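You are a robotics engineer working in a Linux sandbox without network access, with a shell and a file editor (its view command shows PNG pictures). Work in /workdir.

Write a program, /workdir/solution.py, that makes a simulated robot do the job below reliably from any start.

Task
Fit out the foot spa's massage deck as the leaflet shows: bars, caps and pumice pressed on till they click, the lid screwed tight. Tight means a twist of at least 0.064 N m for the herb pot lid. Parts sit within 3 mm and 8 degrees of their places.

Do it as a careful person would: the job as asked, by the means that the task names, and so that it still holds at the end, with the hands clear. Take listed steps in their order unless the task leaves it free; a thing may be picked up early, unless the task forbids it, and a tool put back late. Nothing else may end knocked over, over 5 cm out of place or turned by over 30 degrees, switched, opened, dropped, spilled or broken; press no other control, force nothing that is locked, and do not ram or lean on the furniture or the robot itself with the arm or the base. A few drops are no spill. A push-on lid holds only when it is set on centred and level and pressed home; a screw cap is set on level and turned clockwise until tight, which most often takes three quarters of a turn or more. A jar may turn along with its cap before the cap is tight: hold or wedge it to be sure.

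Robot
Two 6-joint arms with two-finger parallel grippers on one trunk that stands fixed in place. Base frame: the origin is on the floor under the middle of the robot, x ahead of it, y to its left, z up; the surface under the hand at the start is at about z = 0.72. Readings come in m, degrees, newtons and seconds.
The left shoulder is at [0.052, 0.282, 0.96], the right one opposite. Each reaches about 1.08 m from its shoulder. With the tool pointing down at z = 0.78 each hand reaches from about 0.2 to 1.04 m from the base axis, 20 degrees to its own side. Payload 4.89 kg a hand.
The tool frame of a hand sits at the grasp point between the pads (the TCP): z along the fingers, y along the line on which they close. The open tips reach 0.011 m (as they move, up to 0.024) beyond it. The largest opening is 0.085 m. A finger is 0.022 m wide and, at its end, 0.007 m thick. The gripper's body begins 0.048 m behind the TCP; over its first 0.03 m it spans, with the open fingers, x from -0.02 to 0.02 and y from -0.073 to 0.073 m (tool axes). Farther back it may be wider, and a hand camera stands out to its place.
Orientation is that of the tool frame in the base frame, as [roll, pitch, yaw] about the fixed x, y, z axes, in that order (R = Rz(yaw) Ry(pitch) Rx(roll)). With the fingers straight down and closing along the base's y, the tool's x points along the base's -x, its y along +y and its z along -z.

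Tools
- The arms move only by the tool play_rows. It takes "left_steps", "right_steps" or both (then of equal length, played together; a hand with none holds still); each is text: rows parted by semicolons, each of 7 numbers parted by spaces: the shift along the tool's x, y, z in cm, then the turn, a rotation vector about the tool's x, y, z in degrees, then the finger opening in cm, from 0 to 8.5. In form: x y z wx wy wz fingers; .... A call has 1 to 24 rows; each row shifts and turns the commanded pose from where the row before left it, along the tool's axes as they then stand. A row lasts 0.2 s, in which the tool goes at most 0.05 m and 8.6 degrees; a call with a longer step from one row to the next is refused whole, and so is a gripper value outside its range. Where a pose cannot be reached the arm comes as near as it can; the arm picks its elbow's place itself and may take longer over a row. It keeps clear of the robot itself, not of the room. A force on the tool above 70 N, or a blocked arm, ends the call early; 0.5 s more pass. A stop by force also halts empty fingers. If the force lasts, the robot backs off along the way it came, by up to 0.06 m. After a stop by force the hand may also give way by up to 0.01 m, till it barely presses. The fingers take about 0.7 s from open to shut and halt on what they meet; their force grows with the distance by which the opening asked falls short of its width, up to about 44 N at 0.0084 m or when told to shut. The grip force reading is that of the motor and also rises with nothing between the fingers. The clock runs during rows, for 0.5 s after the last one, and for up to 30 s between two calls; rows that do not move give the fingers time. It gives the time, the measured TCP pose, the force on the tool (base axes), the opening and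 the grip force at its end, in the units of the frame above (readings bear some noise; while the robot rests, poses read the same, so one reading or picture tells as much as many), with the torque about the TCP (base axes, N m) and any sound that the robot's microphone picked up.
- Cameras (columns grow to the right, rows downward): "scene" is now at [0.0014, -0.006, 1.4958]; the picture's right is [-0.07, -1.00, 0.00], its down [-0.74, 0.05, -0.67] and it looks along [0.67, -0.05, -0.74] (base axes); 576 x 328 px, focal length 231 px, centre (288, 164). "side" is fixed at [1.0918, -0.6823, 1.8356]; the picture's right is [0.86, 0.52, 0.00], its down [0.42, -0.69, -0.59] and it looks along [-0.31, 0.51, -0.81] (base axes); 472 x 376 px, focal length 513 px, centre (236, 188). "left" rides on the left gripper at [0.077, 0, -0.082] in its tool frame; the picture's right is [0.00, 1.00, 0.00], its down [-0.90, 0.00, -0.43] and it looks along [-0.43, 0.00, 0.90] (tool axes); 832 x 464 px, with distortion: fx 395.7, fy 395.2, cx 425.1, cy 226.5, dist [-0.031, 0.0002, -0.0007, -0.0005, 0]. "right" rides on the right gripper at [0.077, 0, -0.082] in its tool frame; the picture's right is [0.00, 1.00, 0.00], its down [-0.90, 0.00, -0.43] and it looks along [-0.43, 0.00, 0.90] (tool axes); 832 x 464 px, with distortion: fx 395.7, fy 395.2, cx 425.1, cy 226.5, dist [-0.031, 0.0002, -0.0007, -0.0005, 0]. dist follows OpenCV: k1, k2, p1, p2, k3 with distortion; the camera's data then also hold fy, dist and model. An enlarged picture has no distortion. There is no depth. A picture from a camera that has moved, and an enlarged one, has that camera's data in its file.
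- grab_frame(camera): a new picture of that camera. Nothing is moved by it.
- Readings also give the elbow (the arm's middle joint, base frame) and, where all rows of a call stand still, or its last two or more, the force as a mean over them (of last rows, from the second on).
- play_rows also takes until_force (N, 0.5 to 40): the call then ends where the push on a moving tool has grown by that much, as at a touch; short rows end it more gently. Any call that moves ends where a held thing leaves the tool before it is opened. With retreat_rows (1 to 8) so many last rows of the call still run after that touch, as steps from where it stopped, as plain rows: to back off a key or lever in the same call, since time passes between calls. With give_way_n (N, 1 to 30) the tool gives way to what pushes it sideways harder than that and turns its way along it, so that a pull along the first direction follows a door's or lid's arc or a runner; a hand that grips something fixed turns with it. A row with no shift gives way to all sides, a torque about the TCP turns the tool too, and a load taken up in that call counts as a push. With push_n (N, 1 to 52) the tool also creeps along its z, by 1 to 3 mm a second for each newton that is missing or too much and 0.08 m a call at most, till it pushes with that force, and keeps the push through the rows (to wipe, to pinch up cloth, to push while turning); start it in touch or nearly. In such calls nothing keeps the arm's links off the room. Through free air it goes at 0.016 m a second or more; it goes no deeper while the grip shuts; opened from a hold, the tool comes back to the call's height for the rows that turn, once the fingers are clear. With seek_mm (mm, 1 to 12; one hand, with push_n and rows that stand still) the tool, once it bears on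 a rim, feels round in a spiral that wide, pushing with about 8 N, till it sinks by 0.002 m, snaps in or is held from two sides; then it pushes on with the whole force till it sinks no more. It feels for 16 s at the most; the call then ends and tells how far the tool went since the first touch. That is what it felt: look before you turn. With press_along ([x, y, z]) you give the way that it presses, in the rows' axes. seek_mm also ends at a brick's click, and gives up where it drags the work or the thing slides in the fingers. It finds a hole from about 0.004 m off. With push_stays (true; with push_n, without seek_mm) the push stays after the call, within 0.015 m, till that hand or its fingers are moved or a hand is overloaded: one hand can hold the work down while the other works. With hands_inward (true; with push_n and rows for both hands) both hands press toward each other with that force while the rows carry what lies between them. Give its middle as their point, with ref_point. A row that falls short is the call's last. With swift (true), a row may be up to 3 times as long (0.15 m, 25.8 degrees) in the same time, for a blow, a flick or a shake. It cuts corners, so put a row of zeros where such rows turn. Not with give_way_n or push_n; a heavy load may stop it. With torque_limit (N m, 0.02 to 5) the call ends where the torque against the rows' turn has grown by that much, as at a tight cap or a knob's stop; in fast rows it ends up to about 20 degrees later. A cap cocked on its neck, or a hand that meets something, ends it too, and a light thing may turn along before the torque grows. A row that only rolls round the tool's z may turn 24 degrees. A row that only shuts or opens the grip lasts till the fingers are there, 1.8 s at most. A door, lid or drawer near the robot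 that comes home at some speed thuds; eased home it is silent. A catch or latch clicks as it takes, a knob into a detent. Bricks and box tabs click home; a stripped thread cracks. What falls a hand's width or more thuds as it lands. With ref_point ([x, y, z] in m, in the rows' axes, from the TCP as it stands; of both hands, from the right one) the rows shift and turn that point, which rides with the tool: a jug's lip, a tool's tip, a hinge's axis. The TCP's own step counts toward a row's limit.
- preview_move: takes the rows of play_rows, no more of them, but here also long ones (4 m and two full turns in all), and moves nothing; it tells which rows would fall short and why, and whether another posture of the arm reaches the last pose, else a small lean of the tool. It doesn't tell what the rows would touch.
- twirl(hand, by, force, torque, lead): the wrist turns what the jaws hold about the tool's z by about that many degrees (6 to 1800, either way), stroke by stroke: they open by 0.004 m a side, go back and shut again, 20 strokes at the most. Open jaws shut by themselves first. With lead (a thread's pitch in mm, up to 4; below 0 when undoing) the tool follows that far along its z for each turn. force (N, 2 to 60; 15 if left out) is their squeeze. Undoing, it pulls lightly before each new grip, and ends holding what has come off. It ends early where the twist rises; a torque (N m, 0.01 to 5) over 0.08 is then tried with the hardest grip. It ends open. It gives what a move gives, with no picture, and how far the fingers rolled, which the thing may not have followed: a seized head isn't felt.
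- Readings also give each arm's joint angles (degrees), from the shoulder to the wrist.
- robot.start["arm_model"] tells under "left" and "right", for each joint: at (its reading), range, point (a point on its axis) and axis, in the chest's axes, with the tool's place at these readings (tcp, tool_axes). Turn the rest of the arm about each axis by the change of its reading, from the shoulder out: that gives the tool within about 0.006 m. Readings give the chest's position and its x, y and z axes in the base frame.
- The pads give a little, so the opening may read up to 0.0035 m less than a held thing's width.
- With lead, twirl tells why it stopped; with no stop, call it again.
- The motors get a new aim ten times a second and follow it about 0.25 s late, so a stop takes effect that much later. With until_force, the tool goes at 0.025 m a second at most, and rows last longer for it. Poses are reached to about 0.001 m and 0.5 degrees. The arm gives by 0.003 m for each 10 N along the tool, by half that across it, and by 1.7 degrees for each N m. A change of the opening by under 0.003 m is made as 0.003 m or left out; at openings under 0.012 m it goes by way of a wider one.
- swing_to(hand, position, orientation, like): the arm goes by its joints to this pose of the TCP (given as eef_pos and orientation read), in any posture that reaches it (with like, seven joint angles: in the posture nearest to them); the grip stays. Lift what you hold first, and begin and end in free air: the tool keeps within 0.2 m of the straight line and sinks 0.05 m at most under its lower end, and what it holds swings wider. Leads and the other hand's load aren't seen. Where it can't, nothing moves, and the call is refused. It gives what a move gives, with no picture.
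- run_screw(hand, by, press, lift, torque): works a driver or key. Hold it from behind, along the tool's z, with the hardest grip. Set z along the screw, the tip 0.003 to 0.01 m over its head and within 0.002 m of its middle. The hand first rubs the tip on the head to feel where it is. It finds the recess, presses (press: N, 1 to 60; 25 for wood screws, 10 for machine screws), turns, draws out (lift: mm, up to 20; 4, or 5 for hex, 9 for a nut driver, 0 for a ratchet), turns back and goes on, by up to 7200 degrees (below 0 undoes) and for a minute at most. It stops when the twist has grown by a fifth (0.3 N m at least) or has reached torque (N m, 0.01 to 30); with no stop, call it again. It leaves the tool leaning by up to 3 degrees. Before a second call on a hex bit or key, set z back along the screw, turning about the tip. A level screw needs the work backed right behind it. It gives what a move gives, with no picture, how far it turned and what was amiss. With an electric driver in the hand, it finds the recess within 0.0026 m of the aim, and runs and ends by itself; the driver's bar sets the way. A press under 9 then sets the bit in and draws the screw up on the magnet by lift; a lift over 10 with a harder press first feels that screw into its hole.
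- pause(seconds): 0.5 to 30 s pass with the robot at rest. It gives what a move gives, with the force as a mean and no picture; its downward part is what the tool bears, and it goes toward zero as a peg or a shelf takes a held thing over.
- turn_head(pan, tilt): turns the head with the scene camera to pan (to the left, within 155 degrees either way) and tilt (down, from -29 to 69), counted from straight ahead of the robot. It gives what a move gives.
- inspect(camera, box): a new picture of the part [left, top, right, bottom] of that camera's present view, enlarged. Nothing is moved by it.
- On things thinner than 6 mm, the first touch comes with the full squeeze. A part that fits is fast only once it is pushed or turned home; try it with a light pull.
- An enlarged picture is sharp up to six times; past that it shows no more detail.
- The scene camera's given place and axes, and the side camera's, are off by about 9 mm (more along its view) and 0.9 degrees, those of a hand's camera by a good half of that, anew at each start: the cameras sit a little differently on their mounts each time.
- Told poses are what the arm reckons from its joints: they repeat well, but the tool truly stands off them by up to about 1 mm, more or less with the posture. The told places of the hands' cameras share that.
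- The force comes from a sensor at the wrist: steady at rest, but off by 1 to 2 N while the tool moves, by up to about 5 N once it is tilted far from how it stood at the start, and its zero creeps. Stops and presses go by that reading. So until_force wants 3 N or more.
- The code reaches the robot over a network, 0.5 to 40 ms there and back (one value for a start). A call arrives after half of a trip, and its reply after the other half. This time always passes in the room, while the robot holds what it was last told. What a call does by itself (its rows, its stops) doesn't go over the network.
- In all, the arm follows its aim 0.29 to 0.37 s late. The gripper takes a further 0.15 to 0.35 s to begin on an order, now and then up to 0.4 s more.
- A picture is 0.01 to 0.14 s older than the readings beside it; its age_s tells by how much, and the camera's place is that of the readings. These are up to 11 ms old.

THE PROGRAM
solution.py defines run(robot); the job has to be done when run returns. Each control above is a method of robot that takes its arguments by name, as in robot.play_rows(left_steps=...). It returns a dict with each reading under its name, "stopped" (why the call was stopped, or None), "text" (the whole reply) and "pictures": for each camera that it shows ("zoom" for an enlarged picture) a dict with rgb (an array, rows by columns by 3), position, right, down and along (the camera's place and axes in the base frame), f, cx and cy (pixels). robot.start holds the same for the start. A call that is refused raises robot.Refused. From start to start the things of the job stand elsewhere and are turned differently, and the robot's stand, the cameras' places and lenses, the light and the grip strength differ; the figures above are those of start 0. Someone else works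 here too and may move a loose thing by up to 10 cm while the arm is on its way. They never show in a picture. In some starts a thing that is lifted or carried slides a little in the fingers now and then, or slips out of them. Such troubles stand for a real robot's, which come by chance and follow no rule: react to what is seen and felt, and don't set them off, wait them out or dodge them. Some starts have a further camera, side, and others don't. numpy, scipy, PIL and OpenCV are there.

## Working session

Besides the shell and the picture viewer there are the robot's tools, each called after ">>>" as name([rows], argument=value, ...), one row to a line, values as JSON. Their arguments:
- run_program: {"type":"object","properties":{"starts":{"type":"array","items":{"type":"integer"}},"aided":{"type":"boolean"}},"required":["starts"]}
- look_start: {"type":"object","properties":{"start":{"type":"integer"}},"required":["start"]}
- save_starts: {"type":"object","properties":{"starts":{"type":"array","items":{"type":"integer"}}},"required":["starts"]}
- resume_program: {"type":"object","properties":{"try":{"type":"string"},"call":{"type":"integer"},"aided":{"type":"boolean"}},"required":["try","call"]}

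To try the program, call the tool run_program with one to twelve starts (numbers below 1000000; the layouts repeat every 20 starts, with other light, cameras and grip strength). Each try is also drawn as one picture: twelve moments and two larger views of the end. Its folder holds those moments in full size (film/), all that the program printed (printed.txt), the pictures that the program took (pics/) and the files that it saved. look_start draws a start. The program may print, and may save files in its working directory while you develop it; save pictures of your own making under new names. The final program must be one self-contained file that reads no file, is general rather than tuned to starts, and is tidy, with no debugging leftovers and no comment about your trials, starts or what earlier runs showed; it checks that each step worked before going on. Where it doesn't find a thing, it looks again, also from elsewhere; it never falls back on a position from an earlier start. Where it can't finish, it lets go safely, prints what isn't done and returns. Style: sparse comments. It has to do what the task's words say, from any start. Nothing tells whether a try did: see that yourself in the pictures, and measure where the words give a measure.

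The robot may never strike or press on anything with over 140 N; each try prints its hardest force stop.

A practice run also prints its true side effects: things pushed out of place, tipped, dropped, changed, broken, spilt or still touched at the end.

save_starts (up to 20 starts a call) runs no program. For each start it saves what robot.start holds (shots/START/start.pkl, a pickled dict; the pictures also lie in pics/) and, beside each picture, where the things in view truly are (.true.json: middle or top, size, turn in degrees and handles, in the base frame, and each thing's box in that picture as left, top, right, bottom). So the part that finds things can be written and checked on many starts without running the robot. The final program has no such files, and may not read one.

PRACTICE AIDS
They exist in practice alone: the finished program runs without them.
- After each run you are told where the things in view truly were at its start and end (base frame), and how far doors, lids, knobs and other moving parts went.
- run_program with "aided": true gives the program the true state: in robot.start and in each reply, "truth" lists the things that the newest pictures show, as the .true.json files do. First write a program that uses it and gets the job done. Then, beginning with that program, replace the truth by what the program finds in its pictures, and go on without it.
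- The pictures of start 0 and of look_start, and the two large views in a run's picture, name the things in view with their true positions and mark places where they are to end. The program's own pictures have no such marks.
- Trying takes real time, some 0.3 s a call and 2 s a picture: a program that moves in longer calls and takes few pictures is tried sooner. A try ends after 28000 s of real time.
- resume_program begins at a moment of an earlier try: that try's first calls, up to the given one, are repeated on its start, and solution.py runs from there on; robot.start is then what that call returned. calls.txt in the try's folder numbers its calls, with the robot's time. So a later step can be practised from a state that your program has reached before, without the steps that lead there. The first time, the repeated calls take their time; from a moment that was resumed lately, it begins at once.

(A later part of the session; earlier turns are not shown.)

View /workdir/pics/m1.png

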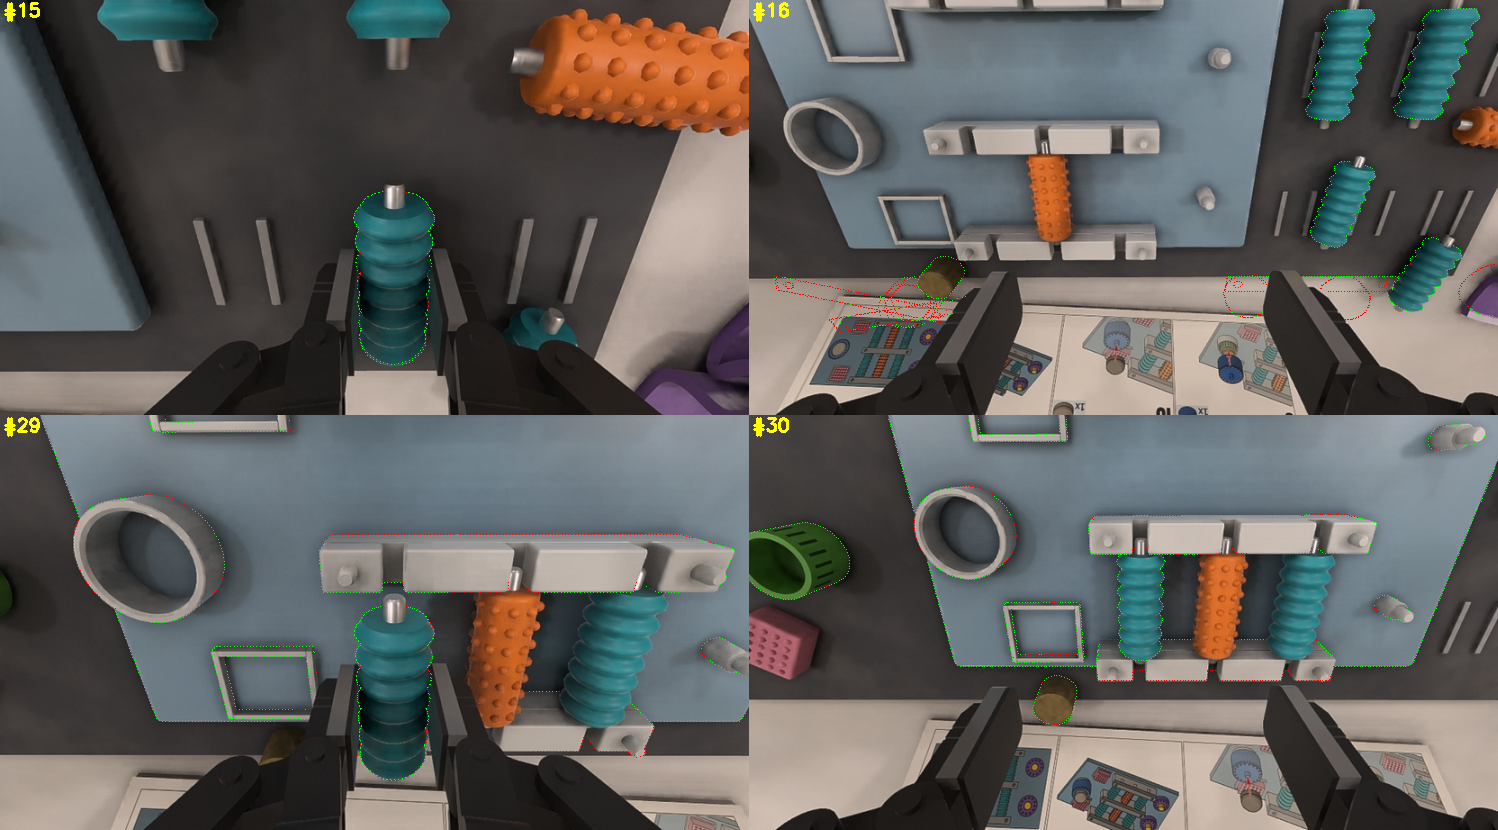

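```bash
cd /workdir && ls && wc -l src/*.py && cat src/a_geo.py src/b_models.py
```

```text
build.py
dev
pics
runs
shots
solution.py
src
start0
  186 src/a_geo.py
  117 src/b_models.py
  229 src/c_vision.py
  128 src/d_arm.py
   69 src/e_scene.py
  400 src/f_job.py
   37 src/z_debug.py
 1166 total
import re

import cv2
import numpy as np
from scipy.spatial import ConvexHull
from scipy.spatial.transform import Rotation

MM = 0.001


# ---------------------------------------------------------------- poses

def pose(xyz=(0, 0, 0), yaw=0.0, pitch=0.0, roll=0.0):
    T = np.eye(4)
    T[:3, :3] = Rotation.from_euler('xyz', [roll, pitch, yaw], degrees=True).as_matrix()
    T[:3, 3] = xyz
    return T


def twist(d):
    T = np.eye(4)
    T[:3, :3] = Rotation.from_rotvec(d[3:]).as_matrix()
    T[:3, 3] = d[:3]
    return T


def untwist(T):
    return np.r_[T[:3, 3], Rotation.from_matrix(T[:3, :3]).as_rotvec()]


def inv(T):
    return np.linalg.inv(T)


def apply(T, P):
    return np.asarray(P) @ T[:3, :3].T + T[:3, 3]


def yaw_of(T):
    return np.degrees(np.arctan2(T[1, 0], T[0, 0]))


def tilt_of(T):
    return np.degrees(np.arccos(np.clip(T[2, 2], -1, 1)))


def raised(T, dz):
    return pose((0, 0, dz)) @ T


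def upright(T):
    return pose(T[:3, 3], yaw_of(T))


def apart(A, B):
    return np.linalg.norm(A[:2, 3] - B[:2, 3])


def wrap(a, period=360.0):
    return (a + period / 2) % period - period / 2


def ramp(x, lo, hi):
    return np.clip((x - lo) / (hi - lo), 0, 1)


def spread(xyz, angles):
    """Standard deviations of a pose, from mm and degrees."""
    return np.r_[np.ones(3) * xyz * MM, np.radians(np.ones(3) * angles)]


# ---------------------------------------------------------------- shapes (given in mm)

class Piece:
    """A convex lump of one colour. Only outlines of traced pieces are looked for in pictures."""

    def __init__(self, colour, points, traced=True):
        self.colour, self.traced = colour, traced
        self.points = np.asarray(points, float) * MM
        self.low, self.high = self.points.min(0), self.points.max(0)
        self.planes = np.unique(ConvexHull(self.points).equations.round(7), axis=0)


def lathe(profile, x=0.0, y=0.0, n=48):
    a = np.arange(n) * 2 * np.pi / n
    return np.concatenate([np.c_[x + r * np.cos(a), y + r * np.sin(a), np.full(n, z)] for r, z in profile])


def along_x(profile):
    return lathe(profile, n=32)[:, [2, 0, 1]]


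def brick(x, y, sx, sy, z0, z1, r=0.0, foot=False):
    """A box whose upright and top edges (with foot, also its lower ones) are rounded by r."""
    arc = np.radians([0, 30, 60, 90])
    levels = [(r * np.cos(b), z1 - r + r * np.sin(b)) for b in arc]
    levels += [(r * np.cos(b), z0 + r - r * np.sin(b)) for b in arc] if foot else [(r, z0)]
    return np.array([[x + i * (sx / 2 - r + q * np.cos(a)), y + j * (sy / 2 - r + q * np.sin(a)), z]
                     for q, z in levels for i in (-1, 1) for j in (-1, 1) for a in arc])


# ---------------------------------------------------------------- pictures

# hue, hue tolerance, saturation from..to at which the colour begins, saturation at which it ends
COLOURS = dict(teal=(187, 12, .30, .50, 2), orange=(24, 10, .45, .65, 2), purple=(266, 22, .18, .32, 2),
               yellow=(48, 10, .50, .66, 2), pink=(345, 22, .16, .28, 2), green=(103, 30, .22, .40, 2),
               brown=(39, 12, .24, .40, .80), blue=(216, 12, .36, .50, 2), deck=(200, 25, .07, .18, .52))


def hsv(rgb):
    out = cv2.cvtColor(np.ascontiguousarray(rgb, np.float32), cv2.COLOR_RGB2HSV)
    return out[..., 0], out[..., 1] * out[..., 2] / (out[..., 2] + 4), out[..., 2]


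def likeness(rgb, colour):
    h, s, _ = hsv(rgb)
    hue, tol, lo, hi, end = COLOURS[colour]
    return ramp(np.abs(wrap(h - hue)), 1.5 * tol, 0.7 * tol) * ramp(s, lo, hi) * ramp(s, end, end - .1)


def contrast(inner, outer, colour):
    """How much the change from inner to outer looks like the rim of a thing of this colour, 0 to 1."""
    if colour in COLOURS:
        return likeness(inner, colour) - likeness(outer, colour)
    (_, si, vi), (_, so, vo) = hsv(inner), hsv(outer)
    step = np.log((vi + 8) / (vo + 8))
    if colour in ('hole', 'black'):
        return ramp(-step, .1, .7 if colour == 'hole' else 1.1)
    if colour == 'white':
        blue = [(c[..., 2] - c[..., 0]) / (c.max(-1) + 8) for c in (inner, outer)]
        return ramp(blue[1] - blue[0], .04, .25) * ramp(blue[0], .14, .06) * ramp(si, .3, .2)
    return ramp(si, .35, .22) * np.clip(np.maximum(step / .6, -step / .9) + np.maximum(so - si, 0) / .3, 0, 1)


# The hand frame is the tool frame with x and z reversed, so that z is up when the fingers point down.
FLIP = np.diag([-1.0, 1.0, -1.0, 1.0])
CAMERA = pose((-0.077, 0, 0.0813)) @ pose(pitch=-25.5) @ pose(yaw=90, roll=180)


class View:
    """A white-balanced picture with its camera; cam is the camera's pose (right, down, along)."""

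    def __init__(self, picture, gains, mount):
        self.told = np.eye(4)
        axes = np.array([picture[k] for k in ('right', 'down', 'along')], float).T
        self.told[:3, :3] = Rotation.from_matrix(axes).as_matrix()
        self.told[:3, 3] = picture['position']
        self.cam, self.hand = self.told @ mount, self.told @ inv(CAMERA)
        self.f, self.centre = float(picture['f']), np.array([picture['cx'], picture['cy']], float)
        self.rgb = cv2.GaussianBlur(picture['rgb'].astype(np.float32) * np.float32(gains), (0, 0), 0.7)
        self.size = np.array(self.rgb.shape[1::-1])

    def project(self, P):
        q = (np.asarray(P) - self.cam[:3, 3]) @ self.cam[:3, :3]
        return q[..., :2] / np.maximum(q[..., 2:], 0.01) * self.f + self.centre - 0.5

    def rays(self, uv):
        q = (np.asarray(uv, float) + 0.5 - self.centre) / self.f
        return np.concatenate([q, np.ones_like(q[..., :1])], -1) @ self.cam[:3, :3].T

    def on_level(self, uv, z):
        d = self.rays(uv)
        return self.cam[:3, 3] + d * (z - self.cam[2, 3]) / np.minimum(d[..., 2:], -0.05)

    def depth(self, P):
        return (np.asarray(P) - self.cam[:3, 3]) @ self.cam[:3, 2]

    def inside(self, uv, margin=3):
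        return ((uv > margin) & (uv < self.size - 1 - margin)).all(-1)

    def sample(self, uv):
        uv = np.float32(uv)
        return cv2.remap(self.rgb, uv[..., 0], uv[..., 1], cv2.INTER_LINEAR, borderMode=cv2.BORDER_REPLICATE)

    def hit_depth(self, uv, piece, T):
        """Depth at which the rays through uv enter the piece; infinite for those that miss it."""
        out = np.full(len(uv), np.inf)
        corners = self.project(apply(T, piece.points))
        near = ((uv >= corners.min(0)) & (uv <= corners.max(0))).all(1)
        if near.any():
            eye = apply(inv(T), self.cam[:3, 3])
            rate = self.rays(uv[near]) @ T[:3, :3] @ piece.planes[:, :3].T
            t = -(piece.planes[:, :3] @ eye + piece.planes[:, 3]) / np.where(np.abs(rate) < 1e-9, 1e-9, rate)
            enter, leave = np.where(rate < 0, t, 0).max(1), np.where(rate >= 0, t, np.inf).min(1)
            out[near] = np.where(enter < leave, enter, np.inf)
        return out


# ---------------------------------------------------------------- the kit

class Kind:
    """A sort of part, in mm. Its frame lies at the middle of its foot, and the fingers close along its y."""

    def __init__(self, name, shape, size, tips, entry, squeeze=5.0, shift=0.0, rough=0.5, short=0.0, clicks=False):
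        self.name, self.shape, self.colour = name, shape, shape[0].colour
        self.length, self.width, self.height = (v * MM for v in size)
        self.round = size[0] == size[1]
        self.tips = tips * MM        # height of the fingertips over the foot
        self.shift = shift * MM      # of the grip from the middle, along x
        self.entry = entry * MM      # way down from first meeting the seat to home
        self.short = short * MM      # last of that way, which it doesn't go by being lowered
        self.squeeze, self.rough, self.clicks = squeeze * MM, rough * MM, clicks


def roller(colour, profiles):
    axle = along_x([(3.2, -38.5), (3.2, 38.5)])
    return [Piece(colour, along_x(p) + [0, 0, 12.7]) for p in profiles] + [Piece('steel', axle + [0, 0, 12.7], False)]


RIB = [(10.3, -4.43), (12.3, -1.48), (13.05, 0), (12.3, 1.48), (10.3, 4.43)]
RIBBED = Kind('ribbed roller', roller('teal', [[(r, x + 8.86 * i) for r, x in RIB] for i in range(-3, 4)]),
              (62, 26, 26), tips=6, entry=20.5)
STUDDED = Kind('studded roller', roller('orange', [[(10.1, -31), (11.1, -30), (12.6, -26), (12.6, 26), (11.1, 30), (10.1, 31)]]),
               (62, 26, 26), tips=6, entry=20.5, rough=1.6)
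BAR = Kind('keeper bar', [Piece('grey', brick(0, 0, 144, 16, 9.9, 10))]
           + [Piece('hole', lathe([(3.5, 9.95), (3.5, 10.05)], x, 0, 24)) for x in (-62, 62)]
           + [Piece('side', brick(0, 0, 144, 16, 0, 9.9), False)],
           (144, 16, 10), tips=2.5, entry=8, shift=-23, squeeze=8, short=1.2, clicks=True)
DISC = Kind('heel disc', [Piece('purple', lathe([(24, 0), (24, 11.8), (23.4, 12.5)]))], (48, 48, 13), tips=3, entry=22)
CAP = Kind('disc cap', [Piece('yellow', lathe([(9, 0), (9, 8), (8.4, 11.8), (4, 13.5), (0.5, 14)], n=32))],
           (18, 18, 14), tips=2.5, entry=8.6, short=2.2, clicks=True)
PAD = Kind('toe pad', [Piece('pink', brick(0, 0, 40, 34, -0.2, 16.3, 1.5, True))], (40, 34, 17), tips=7.5, entry=5, squeeze=6)
BASKET = Kind('herb basket', [Piece('green', lathe([(18.7, 0), (19.5, 0.9), (19.5, 29.5)]))],
              (39, 39, 30), tips=20.5, entry=18, squeeze=3)
BLOCK = Kind('herb block', [Piece('brown', lathe([(13.3, 0), (14, 0.8), (14, 22.3), (12.7, 23.6)]))],
             (28, 28, 24), tips=18, entry=20, squeeze=3, short=2.8)
LID = Kind('lid', [Piece('blue', lathe([(28, 0), (28, 30.3), (27, 32.2)])), Piece('blue', lathe([(4.8, 32), (4.8, 40.5)], n=16))],
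           (56, 56, 32), tips=18, entry=26, squeeze=6, short=4.5)
PUMICE = Kind('pumice', [Piece('grey', lathe([(19, 0), (19, 9), (18.5, 13.7), (14, 18.7), (1, 21.3)]))],
              (38, 38, 22), tips=2.5, entry=8.5, short=1.5, clicks=True)
ROLLERS = (STUDDED, RIBBED)
KINDS = [STUDDED, RIBBED, BAR, DISC, CAP, PAD, BASKET, BLOCK, LID, PUMICE]


def deck_shape():
    """The deck's frame lies on the mat under the middle rail, with y toward the heel spindles."""
    white = []
    for x in (-80, 0, 80):
        white.append(brick(x, 0, 16, 144, 14, 27.7, 1))
        white += [brick(x, y, 16, size, 26.7, 38.6, 1) for y, size in ((-61, 22), (-23, 38), (23, 38), (61, 22))]
        white += [lathe([(3.3, 38.6), (3.3, 44.5), (2.3, 46.5)], x, y, 16) for y in (-62, 62)]
    for k in (-1, 1):
        white.append(lathe([(5.55, 14), (5.55, 26.6), (5, 27.1)], 46 * k, 108, 24))
        white.append(lathe([(3.6, 27.1), (3.6, 33.7), (2.6, 35.7)], 46 * k, 108, 16))
        white += [brick(66 * k + j * 19.3, -107, 2.8, 47.4, 14, 18.8, 0.5) for j in (-1, 1)]
        white += [brick(66 * k, -107 + j * 22.3, 41.4, 2.8, 14, 18.8, 0.5) for j in (-1, 1)]
    white.append(lathe([(23.8, 14), (23.8, 31.2), (23.1, 31.9)], 0, -141))
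    return [Piece('deck', brick(0, -15, 190, 320, 1.4, 14, 4.3, True))] + [Piece('white', p) for p in white]


DECK = deck_shape()
PLATE = pose((0, -0.015, 0))


def leaflet_steps():
    """The leaflet's steps in their order, each a list of (kind, pose on the deck)."""
    def seat(kind, x, y, z, yaw=0):
        return kind, pose(np.array([x, y, z]) * MM, yaw)

    return [[seat(RIBBED if y else STUDDED, x, y, 18.2) for x in (40, -40) for y in (0, -46, 46)],
            [seat(BAR, x, 0, 38.6, 90) for x in (80, 0, -80)],
            [seat(DISC, x, 108, 14) for x in (46, -46)],
            [seat(CAP, x, 108, 27.1) for x in (46, -46)],
            [seat(PAD, x, -107, 14, 90) for x in (66, -66)],
            [seat(BASKET, 0, -141, 14)],
            [seat(BLOCK, 0, -141, 24)],
            [seat(LID, 0, -141, 22)],
            [seat(PUMICE, 0, -141, 54.2)]]


def tip_depth(opening):
    """How far the fingertips reach beyond the TCP; they swing on an arc."""
    return np.sqrt(0.057 ** 2 - (opening / 2 - 0.0065) ** 2) - 0.0332


def finger_boxes(opening):
    """Half depth in x and ranges of y and z, in mm, of the links of one finger and of the hand's body."""
    w, tip = opening / 2 / MM, -tip_depth(opening) / MM
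    return [(11, w, w + 6.5, tip, tip + 37), (7.5, w + 6.5, w + 13.5, tip + 7, tip + 45),
            (15, w + 1, w + 19, tip + 36, 60), (20, 0, min(w + 42, 75), 48, 80), (9, w + 15, min(w + 40, 75), tip + 42, 60)]


def gripper_shape(opening):
    pieces = []
    w, tip = opening / 2 / MM, -tip_depth(opening) / MM
    pad = [(k * (6 + 5 * np.sin(a)), tip + 5 - 5 * np.cos(a)) for k in (-1, 1) for a in np.radians(range(0, 91, 15))]
    pad += [(-11, tip + 37), (11, tip + 37)]
    for k in (-1, 1):
        pieces.append(Piece('black', [(x, k * y, z) for x, z in pad for y in (w, w + 1.5)]))
        pieces.append(Piece('black', [(x, k * y, z) for x, z in pad for y in (w + 1.5, w + 6.5)], False))
        pieces += [Piece('black', brick(0, k * (y0 + y1) / 2, 2 * x, y1 - y0, z0, z1), False)
                   for x, y0, y1, z0, z1 in finger_boxes(opening)[1:]]
    return pieces


def gripper_points(opening):
    """Points on the lower and outer faces of the fingers, the hand's body and its camera."""
    boxes = finger_boxes(opening)
    points = [(a, k * b, c) for x, y0, y1, z0, z1 in boxes for k in (-1, 1)
              for a in np.linspace(-x, x, 5) for b in (y0, y1) for c in (z0, z0 + 7, z0 + 16)]
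    points += [(a, b, c) for a in (-100, -60) for b in (-25, 25) for c in (62, 105)]
    points += [(50 * np.cos(a), 50 * np.sin(a), c) for a in np.arange(8) * np.pi / 4 for c in (90, 200)]
    return np.array(points) * MM
```

```bash
cd /workdir && cat src/c_vision.py src/d_arm.py
```

```text
# ---------------------------------------------------------------- fitting shapes to pictures

def outline(view, shape, T, others=(), step=5.0):
    """Visible rim points of a shape (in its frame), their outward normals and colours, and the share in sight."""
    points, normals, owners = [np.zeros((0, 3))], [np.zeros((0, 2))], []
    for k, piece in enumerate(shape):
        world = apply(T, piece.points)
        if not piece.traced or view.depth(world).min() < 0.03:
            continue
        uv = view.project(world)
        a = cv2.convexHull(np.float32(uv), returnPoints=False)[:, 0]
        b = np.roll(a, -1)
        edge = uv[b] - uv[a]
        length = np.linalg.norm(edge, axis=1) + 1e-9
        ends = np.cumsum(length)
        at = np.arange(0.3 * step, ends[-1], step)
        i = np.searchsorted(ends, at)
        t = 1 - (ends[i] - at) / length[i]
        za, zb = view.depth(world[a[i]]), view.depth(world[b[i]])
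        t = (t * za / (t * za + (1 - t) * zb))[:, None]
        points.append(piece.points[a[i]] * (1 - t) + piece.points[b[i]] * t)
        normals.append(edge[i, ::-1] * [1, -1] / length[i, None])
        owners += [k] * len(i)
    points, normals, owners = np.concatenate(points), np.concatenate(normals), np.array(owners, int)
    world = apply(T, points)
    uv, depth = view.project(world), view.depth(world)
    colours = np.array([piece.colour for piece in shape])[owners]
    both = np.concatenate([uv + 2 * normals, uv - 2 * normals])
    keep = np.ones(len(uv), bool)
    for k, piece in enumerate(shape):
        out, within = np.split(view.hit_depth(both, piece, T), 2)
        same = colours == piece.colour
        hidden = (np.minimum(out, within) < depth - 1.5 * MM) & ~same & (colours != 'hole')
        keep &= ~(hidden | (np.isfinite(out) & same)) | (owners == k)
    total = max(keep.sum(), 1)
    keep &= view.inside(uv)
    for pieces, where in others:
        for piece in pieces:
            out, within = np.split(view.hit_depth(both, piece, where), 2)
            keep &= ~((within < depth) | (out < depth - 12 * MM) | (np.isfinite(out) & (colours == piece.colour)))
    return points[keep], normals[keep], colours[keep], keep.sum() / total


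def find_edges(view, world, normals, colours, reach):
    """For each rim point, the offset in pixels along its normal to the rim in the picture, and its strength."""
    n = int(np.ceil(reach))
    offsets = np.arange(-n - 4, n + 5)
    line = view.project(world)[:, None] + offsets[None, :, None] * normals[:, None]
    aside = normals[:, None, ::-1] * [1, -1]
    profile = sum(view.sample(line + k * aside) for k in (-1.5, 0, 1.5)) / 3
    inner = (profile[:, 1:-7] + profile[:, 2:-6]) / 2
    outer = (profile[:, 6:-2] + profile[:, 7:-1]) / 2
    score = np.zeros(inner.shape[:2])
    for colour in set(colours):
        score[colours == colour] = contrast(inner[colours == colour], outer[colours == colour], colour)
    score *= view.inside(line[:, 4:-4], 2)
    slope = np.linalg.norm(profile[:, 2:] - profile[:, :-2], axis=2)
    left, mid, right = slope[:, 2:-4], slope[:, 3:-3], slope[:, 4:-2]
    peak = (mid >= left) & (mid >= right)
    best = np.argmax(score * (0.6 + 0.4 * peak) * (1 - 0.3 * (offsets[4:-4] / n) ** 2), axis=1)
    rows = np.arange(len(best))
    bend = np.minimum((left + right - 2 * mid)[rows, best], -1e-3)
    fine = np.clip(0.5 * (left - right)[rows, best] / bend, -1, 1)
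    return best - n + fine, score[rows, best]


def rim_equations(view, rim, T, reach, frame):
    """Gaps (m) between a rim and the picture's edges, their rates per twist in frame, and their weights."""
    points, normals, colours, _ = rim
    world = apply(T, points)
    q = apply(inv(view.cam), world)
    scale = view.f / q[:, 2]
    offset, strength = find_edges(view, world, normals, colours, np.clip(reach * np.median(scale), 2.5, 70))
    g = np.c_[normals, -(normals * q[:, :2]).sum(1) / q[:, 2]] @ view.cam[:3, :3].T @ frame[:3, :3]
    return offset / scale, np.c_[g, np.cross(apply(inv(frame), world), g)], strength * (strength > 0.25)


def robust_solve(gaps, rates, weights, soft, sigma, pull):
    """Least squares that discounts gaps well over soft, with a prior of the given spread around pull."""
    x = np.zeros(len(sigma))
    for width in (4, 2, 1, 1, 1):
        w = weights / (1 + ((gaps - rates @ x) / (soft * width)) ** 2) / max(soft * 2, 0.3 * MM) ** 2
        x = np.linalg.solve((rates.T * w) @ rates + np.diag(sigma ** -2), (rates.T * w) @ gaps + pull * sigma ** -2)
    return x


class Fit:
    """A shape fitted to a picture: its pose, the share of its rim in sight and the share of that which matches."""

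    def __init__(self, view, shape, T, sigma, others=(), reach=4 * MM, rough=0.5 * MM, prior=None):
        prior = T if prior is None else prior
        self.pose, self.seen, self.match, self.holes, self.count = T, 0.0, 0.0, 0.0, 0
        pixel = max(view.depth(T[:3, 3]), 0.05) / view.f
        last = max(0.8 * MM, 2.5 * pixel)
        reaches = [reach, *np.geomspace(max(reach, last), last, 5)]
        for k, reach in enumerate(reaches):
            if k in (0, 3):
                rim = outline(view, shape, T, others, np.clip(1.5 * MM / pixel, 3, 6))
            if len(rim[0]) < 10:
                return
            gaps, rates, weights = rim_equations(view, rim, T, reach, T)
            T = T @ twist(robust_solve(gaps, rates, weights, reach / 5, sigma, untwist(inv(T) @ prior)))
        gaps, _, weights = rim_equations(view, rim, T, last + rough, T)
        good = (weights > 0) & (np.abs(gaps) < rough + 0.7 * pixel)
        holes = rim[2] == 'hole'
        self.pose, self.seen, self.match, self.count = T, rim[3], good.mean(), good.sum()
        self.holes = good[holes].mean() if holes.any() else 0.0
        self.rms = np.median(np.abs(gaps[good])) / MM if good.any() else 9  #D
        view.marks.append((apply(T, rim[0]), good))  #D


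def calibrate(views, deck, fingers):
    """The camera's place on its mount and the deck's pose, from views of the deck and of the open fingers."""
    mount = np.eye(4)
    for reach in np.array([10, 10, 8, 6, 4, 3, 2, 1.5, 1.2]) * MM:
        blocks = []
        for view in views:
            view.cam = view.told @ mount
            for shape, T, others in ((DECK, deck, [(fingers, view.hand)]), (fingers, view.hand, ())):
                rim = outline(view, shape, T, others, 6)
                if len(rim[0]):
                    gaps, rates, weights = rim_equations(view, rim, T, reach, view.cam)
                    to_deck = inv(deck) @ view.cam
                    force = rates[:, :3] @ to_deck[:3, :3].T
                    moment = rates[:, 3:] @ to_deck[:3, :3].T + np.cross(to_deck[:3, 3], force)
                    blocks.append((gaps, np.c_[-rates, np.c_[force, moment] * (shape is DECK)], weights))
        gaps, rates, weights = (np.concatenate(column) for column in zip(*blocks))
        x = robust_solve(gaps, rates, weights, reach / 4, np.r_[spread(8, 1.5), spread(20, [0.01, 0.01, 5])],
                         np.r_[-untwist(mount), np.zeros(6)])
        mount, deck = mount @ twist(x[:6]), deck @ twist(x[6:])
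    for view in views:
        view.cam = view.told @ mount
    return mount, deck, np.mean((weights > 0) & (np.abs(gaps) < 0.8 * MM))


# ---------------------------------------------------------------- finding things

CELL = 2 * MM


def white_balance(rgb):
    """Gains that make the dark, dull parts of a picture (mat and fingers) grey."""
    _, s, v = hsv(rgb)
    dull = (s < 0.25) & (v > 30) & (v < 0.6 * np.percentile(v, 90))
    grey = rgb[dull].mean(0) if dull.sum() > 2000 else np.ones(3)
    return grey.mean() / grey


def covered(view, things):
    mask = np.zeros(view.rgb.shape[:2], np.uint8)
    for shape, T in things:
        for piece in shape:
            world = apply(T, piece.points)
            if view.depth(world).min() > 0.012:
                cv2.fillConvexPoly(mask, cv2.convexHull(np.int32(view.project(world).round())), 1)
    return cv2.dilate(mask, np.ones((3, 3), np.uint8))


def footprint(length, width, yaw, is_round):
    """A kernel that averages over a footprint and subtracts a band round it."""
    n = int((np.hypot(length, width) / 2 + 0.014) / CELL)
    x, y = np.mgrid[-n:n + 1, -n:n + 1] * CELL
    c, s = np.cos(np.radians(yaw)), np.sin(np.radians(yaw))
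    box = np.maximum(np.abs(c * x + s * y) - length / 2, np.abs(c * y - s * x) - width / 2)
    gap = np.hypot(x, y) - width / 2 if is_round else box
    core, band = gap < -0.001, (gap > 0.004) & (gap < 0.012)
    return np.float32(core / core.sum() - 0.7 * band / band.sum())


def guesses(view, colour, length, width, z, blanked, most=8):
    """Poses at height z where the picture, seen from above, shows a patch of this colour and size."""
    corners = view.on_level(view.size * np.array([[0, 0], [0, 1], [1, 0], [1, 1]]), z)[:, :2]
    low, high = np.maximum(corners.min(0), view.cam[:2, 3] - 0.6), np.minimum(corners.max(0), view.cam[:2, 3] + 0.6)
    x, y = np.meshgrid(np.arange(low[0], high[0], CELL), np.arange(low[1], high[1], CELL), indexing='ij')
    uv = np.float32(view.project(np.dstack([x, y, np.full_like(x, z)])))
    rgb = view.sample(uv)
    if colour in COLOURS:
        mask = likeness(rgb, colour)
    else:
        _, s, v = hsv(rgb)
        step = np.log((v + 8) / (cv2.medianBlur(np.uint8(np.clip(v, 0, 255)), 41) + 8.0))
        mask = ramp(s, 0.3, 0.2) * np.maximum(ramp(step, 0.15, 0.4), ramp(-step, 0.06, 0.2) * (v > 70))
    mask = np.float32(mask * view.inside(uv, 1) * (1 - cv2.remap(blanked, uv, None, cv2.INTER_NEAREST)))
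    if mask.sum() * CELL ** 2 < 0.3 * length * width:
        return []
    yaws = [0] if length == width else np.arange(0, 180, 6 if length > 0.1 else 15)
    scores = np.array([cv2.filter2D(mask, -1, footprint(length, width, a, length == width),
                                    borderType=cv2.BORDER_CONSTANT) for a in yaws])
    best, found = scores.max(0), []
    while len(found) < most and best.max() > 0.4:
        i = np.unravel_index(best.argmax(), best.shape)
        T = pose((x[i], y[i], z), yaws[scores[(slice(None), *i)].argmax()])
        local = np.abs(np.dstack([x - x[i], y - y[i]]) @ T[:2, :2])
        best[(local[..., 0] < 0.7 * length) & (local[..., 1] < 0.8 * width + 0.004)] = 0
        found.append(T)
    return found


def find_deck(view, level, fingers):
    others = [(fingers, view.hand)]
    fits = []
    for T in guesses(view, 'deck', 0.32, 0.19, level + 0.014, covered(view, others), 2):
        for turn in (90, -90):
            start = raised(T, -0.014) @ pose(yaw=turn) @ inv(PLATE)
            plate = Fit(view, DECK[:1], start, spread(25, [1, 1, 8]), others, 25 * MM)
            fits.append(Fit(view, DECK, plate.pose, spread(10, [1, 1, 2]), others, 5 * MM))
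    best = max(fits, key=lambda fit: fit.count, default=None)
    return best.pose if best and best.match > 0.45 and best.seen > 0.5 else None


def fit_loose(view, kind, guess, others, level):
    """The pose of a part that stands about at guess, or None if the picture doesn't bear it out."""
    def fitted(T, xy, z, reach):
        return Fit(view, kind.shape, T, spread([xy, xy, z], [0.01, 0.01, 0.01 if kind.round else 12]), others, reach * MM, kind.rough)

    fit = max((fitted(guess @ pose(yaw=a), 10, 0.01, 9) for a in ((0, 45, 90, 135) if kind is PAD else (0,))),
              key=lambda f: f.match)
    if fit.match < 0.8:
        free = fitted(fit.pose, 10, 12, 4)
        if abs(free.pose[2, 3] - level) < 0.003:
            free = fitted(raised(free.pose, level - free.pose[2, 3]), 10, 0.01, 4)
        if free.match > max(fit.match + 0.1, 0.78) and -0.016 < free.pose[2, 3] - level < 0.055:
            fit = free
    view.notes.append('%s m%.2f s%.2f h%.2f %s' % (kind.name, fit.match, fit.seen, fit.holes, (fit.pose[:3, 3] / MM).round(1)))  #D
    if fit.match < (0.6 if kind is PUMICE else 0.7) or fit.seen < 0.65 or (kind is BAR and fit.holes < 0.5):
        return None
    return upright(fit.pose)


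# ---------------------------------------------------------------- the arms

WIDE = 0.085
GIVE = 0.0005   # m by which the aim lies beyond the hand for each newton of push


class Setback(Exception):
    pass


class Arm:
    def __init__(self, robot, side):
        self.robot, self.side, self.reading = robot, side, robot.start
        self.aim, self.asked, self.load = self.hand(), WIDE, None
        self.mount, self.gains, self.level, self.clicked = np.eye(4), None, None, False
        model = robot.start['arm_model'][side]
        points, axis = np.array(model['point'], float), np.array(model['axis'][1], float)
        flat = points - np.outer(points @ axis, axis)
        self.base = points[0] + robot.start['chest position']
        self.offset = (points[5] - points[0]) @ axis
        self.span = np.linalg.norm(flat[3] - flat[1]) + np.linalg.norm(flat[4] - flat[3])
        self.wrist = np.linalg.norm(np.cross(points[6] - points[5], model['axis'][6]))
        self.tool = abs((points[5] - model['tcp']) @ model['axis'][6])
        self.rest = pose(self.base + [0.38, np.sign(self.base[1]) * 0.12, 0.08])

    def read(self, name):
        return self.reading[f'{self.side}_{name}']

    def hand(self):
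        roll, pitch, yaw = self.read('orientation')
        return pose(self.read('eef_pos'), yaw, pitch, roll) @ FLIP

    def holds(self):
        return self.read('width') > self.asked + 1.3 * MM

    def spare_reach(self, T):
        """How much farther the arm could stretch with the hand at T; below zero if it can't get there."""
        p = T[:3, 3] + self.tool * T[:3, 2] - self.base
        radius = np.hypot(*p[:2])
        if radius < 0.3:
            return -1.0
        bearing = np.arctan2(p[1], p[0]) - np.arcsin(self.offset / radius)
        if abs(yaw_of(T) - np.degrees(bearing)) > 160 or abs(yaw_of(T)) > 150:
            return -1.0
        across = np.array([-np.sin(bearing), np.cos(bearing), 0])
        ahead = np.cross(across, T[:3, 2])
        return self.span - np.linalg.norm(p - self.offset * across - self.wrist * ahead / np.linalg.norm(ahead))

    def drawn_in(self, T, spare=0.02):
        """T, moved toward the arm's base as far as needed to be in easy reach."""
        way = (self.base - T[:3, 3]) * [1, 1, 0]
        way *= 0.01 / np.linalg.norm(way)
        for _ in range(40):
            if not -1 < self.spare_reach(T) < spare:
                break
            T = pose(way) @ T
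        return T

    def play(self, path, **options):
        """Takes the hand through the poses of path, one a row. False if it was stopped on the way."""
        for first in range(0, len(path), 24):
            poses = [self.aim] + path[first:first + 24]
            rows = [[*untwist(FLIP @ inv(a) @ b @ FLIP) / spread(10, 1), self.asked * 100] for a, b in zip(poses, poses[1:])]
            text = '; '.join(' '.join(f'{v:.4f}' for v in row) for row in rows)
            self.reading = self.robot.play_rows(**{f'{self.side}_steps': text}, **options)
            self.aim = poses[-1]
            extra(self.reading)  #D
            self.clicked |= any(line.startswith('heard') and ('snap' in line or 'click' in line)
                                for line in self.reading['text'].splitlines())
            if self.reading['stopped']:
                self.aim = self.hand()
                return False
        return True

    def line(self, T, stride, eased):
        a, b = (np.r_[P[:3, 3], Rotation.from_matrix(P[:3, :3]).as_euler('xyz', True)[::-1]] for P in (self.aim, T))
        n = max(np.linalg.norm(b[:3] - a[:3]) / stride, np.abs(b[3:] - a[3:]).sum() / 8)
        n = int(np.ceil(1.5 * n if eased else n)) + eased
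        t = np.linspace(0, 1, max(n, 1) + 1)[1:]
        return [pose(v[:3], *v[3:]) for v in a + np.outer(t * t * (3 - 2 * t) if eased else t, b - a)]

    def go(self, T, settle=2, stride=0.045):
        """Goes to T through free air. At rest there, the reading tells how far the aim has drifted."""
        for _ in range(2):
            if not self.play(self.line(T, stride, True) + [T] * settle):
                raise Setback(f'the {self.side} arm was stopped on its way')
            drift = untwist(inv(T) @ self.hand()) * (settle >= 2)
            if np.abs(drift / spread(2, 1.2)).max() < 1:
                self.aim = T @ twist(drift / 2)
                return
            log('off aim', fmt(twist(drift)))  #D
            self.aim = self.hand()

    def feel(self, T, force, stride=2 * MM):
        """Goes slowly toward T; False if it met something."""
        return self.play(self.line(T, stride, False), until_force=force)

    def push(self, force, rows, **options):
        """Presses down with this force and eases off again; gives the height that the hand came to."""
        self.play([self.aim] * rows, push_n=force, **options)
        T, give = self.hand(), GIVE * max(self.read('force')[2] - 1, 0)
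        self.aim = raised(T, -give)
        self.play(self.line(T, 4 * MM, False) + [T])
        return T[2, 3]

    def grip(self, opening, wait=1):
        self.asked = float(np.clip(opening, 0, WIDE))
        self.play([self.aim] * (1 + wait))

    def fingers(self):
        return gripper_shape(self.read('width'))

    def look(self, point=None, radius=0.0):
        """A picture of the hand camera's whole view, or enlarged to a ball round point."""
        box = np.array([0, 0, 832, 464])
        if point is not None:
            q = apply(inv(self.hand() @ CAMERA @ self.mount), point)
            half = np.clip(radius * 396 / q[2], 40, 232) * np.array([832 / 464, 1])
            middle = np.clip(q[:2] / q[2] * 396 + [425, 226], half, box[2:] - half)
            box = np.r_[middle - half, middle + half]
        picture = self.robot.inspect(camera=self.side, box=[int(round(v)) for v in box])['pictures']['zoom']
        if self.gains is None:
            self.gains = white_balance(picture['rgb'])
        view = View(picture, self.gains, self.mount)
        keep(self, view, picture)  #D
        return view
```

```bash
cd /workdir && cat src/e_scene.py src/z_debug.py build.py
```

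```text
# ---------------------------------------------------------------- what stands where

class Part:
    def __init__(self, kind, T):
        self.kind, self.pose = kind, T

    def foot(self, hand):
        """Height of the lowest point of a part that is held, with the hand at the given pose."""
        return min(apply(hand @ self.pose, piece.points)[:, 2].min() for piece in self.kind.shape)


class Scene:
    def __init__(self):
        self.deck, self.loose, self.fitted, self.vacated = None, [], [], []

    @property
    def level(self):
        return self.deck[2, 3]

    def set_level(self, level):
        """Each arm reckons heights a little differently."""
        if self.deck is not None:
            for part in self.loose:
                part.pose = raised(part.pose, level - self.level)
            self.deck = raised(self.deck, level - self.level)

    def things(self, but=None):
        return ([(DECK, self.deck)] + [(kind.shape, self.deck @ seat) for kind, seat in self.fitted]
                + [(part.kind.shape, part.pose) for part in self.loose if part is not but])

    def top(self):
        return max(apply(T, piece.points)[:, 2].max() for shape, T in self.things() for piece in shape)

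    def before_leaflet(self, points):
        """How far the points keep from the space behind the mat in which the leaflet leans."""
        x, y, z = apply(inv(self.deck), points).T
        return np.maximum(0.15 + 0.57 * z - x, np.abs(y) - 0.32).min()

    def room(self, points, but=None, enough=0.012):
        """The least gap between the points and the things about them."""
        gap = min(enough, self.before_leaflet(points) + 0.01)
        for shape, T in self.things(but):
            local = apply(inv(T), points)
            for piece in shape:
                near = local[((local > piece.low - enough) & (local < piece.high + enough)).all(1)]
                if len(near):
                    gap = min(gap, (near @ piece.planes[:, :3].T + piece.planes[:, 3]).max(1).min())
        return gap

    def notice(self, view, fingers, kinds):
        """Brings the loose parts up to date with a picture and adds those of the given kinds that are new."""
        hand = [(fingers, view.hand)]
        for part in list(self.loose):
            others = self.things(part) + hand
            if view.depth(part.pose[:3, 3]) < 0.55 and outline(view, part.kind.shape, part.pose, others)[3] > 0.75:
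                part.pose = fit_loose(view, part.kind, part.pose, others, self.level)
                if part.pose is None:
                    self.loose.remove(part)
        for kind in kinds:
            known = self.things() + hand
            blanked = covered(view, known if kind.colour == 'grey' else known[1:])
            rise = kind.height * (1 if kind is BAR else 0.6)
            for guess in guesses(view, kind.colour, kind.length, kind.width, self.level + rise, blanked):
                if self.before_leaflet(guess[None, :3, 3] - [0, 0, rise]) > -0.03:
                    T = fit_loose(view, kind, raised(guess, -rise), self.things() + hand, self.level)
                    if T is not None and self.room(apply(T, [[0, 0, kind.height / 2]])) > 0.003:
                        self.loose.append(Part(kind, T))


import pickle, time, os
np.set_printoptions(precision=4, suppress=True, linewidth=220)
KEPT, STATE = [], {'calls': 0, 'clock': 0}
KNOWN = {'stopped', 'text', 'clock', 'pictures', 'chest position', 'chest axes', 'head pan, tilt', 'truth'}
_init = View.__init__
def _new(self, *a):
    _init(self, *a); self.marks = []; self.notes = []
View.__init__ = _new
def log(*a):
    print('[%4.0f c%d #%d]' % (STATE['clock'], STATE['calls'] + len(KEPT), len(KEPT) - 1), *a, flush=True)
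def extra(r):
    STATE['clock'] = r.get('clock', STATE['clock']); STATE['calls'] += 1
    more = [l for l in r['text'].split('\n') if not l.startswith(('left_', 'right_', 'left j', 'right j', 'clock', 'chest', 'head pan', 'truth'))]
    more = [l.replace('the force on the tool changed by as much as was asked; the commanded pose now lies on the row\'s line, as far along as the tool got', 'touch') for l in more]
    if more: log('   ~', ' | '.join(more)[:400])
def flush():
    for k in KEPT:
        v = k.pop('view', None)
        if v is not None:
            k['marks'] = [(v.project(P).astype(np.float16), g) for P, g in v.marks]; k['notes'] = v.notes
def keep(arm, view, picture):
    for k in KEPT[:-8]:
        v = k.pop('view', None)
        if v is not None:
            k['marks'] = [(v.project(P).astype(np.float16), g) for P, g in v.marks]; k['notes'] = v.notes
    KEPT.append(dict(view=view, side=arm.side, gains=arm.gains, mount=arm.mount, width=arm.read('width'), hand=arm.hand(),
                     pic={k: v for k, v in picture.items() if k != 'rgb'}, clock=STATE['clock'], ctx=pickle.dumps(STATE.get('ctx', lambda: None)())))
def dump():
    flush(); pickle.dump(KEPT, open('kept.pkl', 'wb'))
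def fmt(T):
    return '(%.1f %.1f %.1f | %.1f %.1f %.1f)' % (*(T[:3, 3] / MM), *Rotation.from_matrix(T[:3, :3]).as_euler('xyz', True))
def fs(fit):
    return 'm%.2f s%.2f r%.2f' % (fit.match, fit.seen, getattr(fit, 'rms', 9))
def forces(arm):
    return 'F%s T%s w%.1f g%.0f' % (np.round(arm.read('force'), 1), np.round(arm.read('torque'), 3), arm.read('width') / MM, arm.read('gripper_force'))
import sys, glob, re
final = '--final' in sys.argv
main = [a for a in sys.argv[1:] if not a.startswith('--')]
files = sorted(glob.glob('/workdir/src/[a-y]_*.py')) + ([] if final else ['/workdir/src/z_debug.py']) + main
s = ''.join(open(f).read() for f in files)
if final: s = ''.join(l for l in s.splitlines(True) if not l.rstrip().endswith('#D'))
compile(s, 'solution.py', 'exec')
open('/workdir/solution.py', 'w').write(s)
if not final: open('/workdir/dev/lib.py', 'w').write(s)
```

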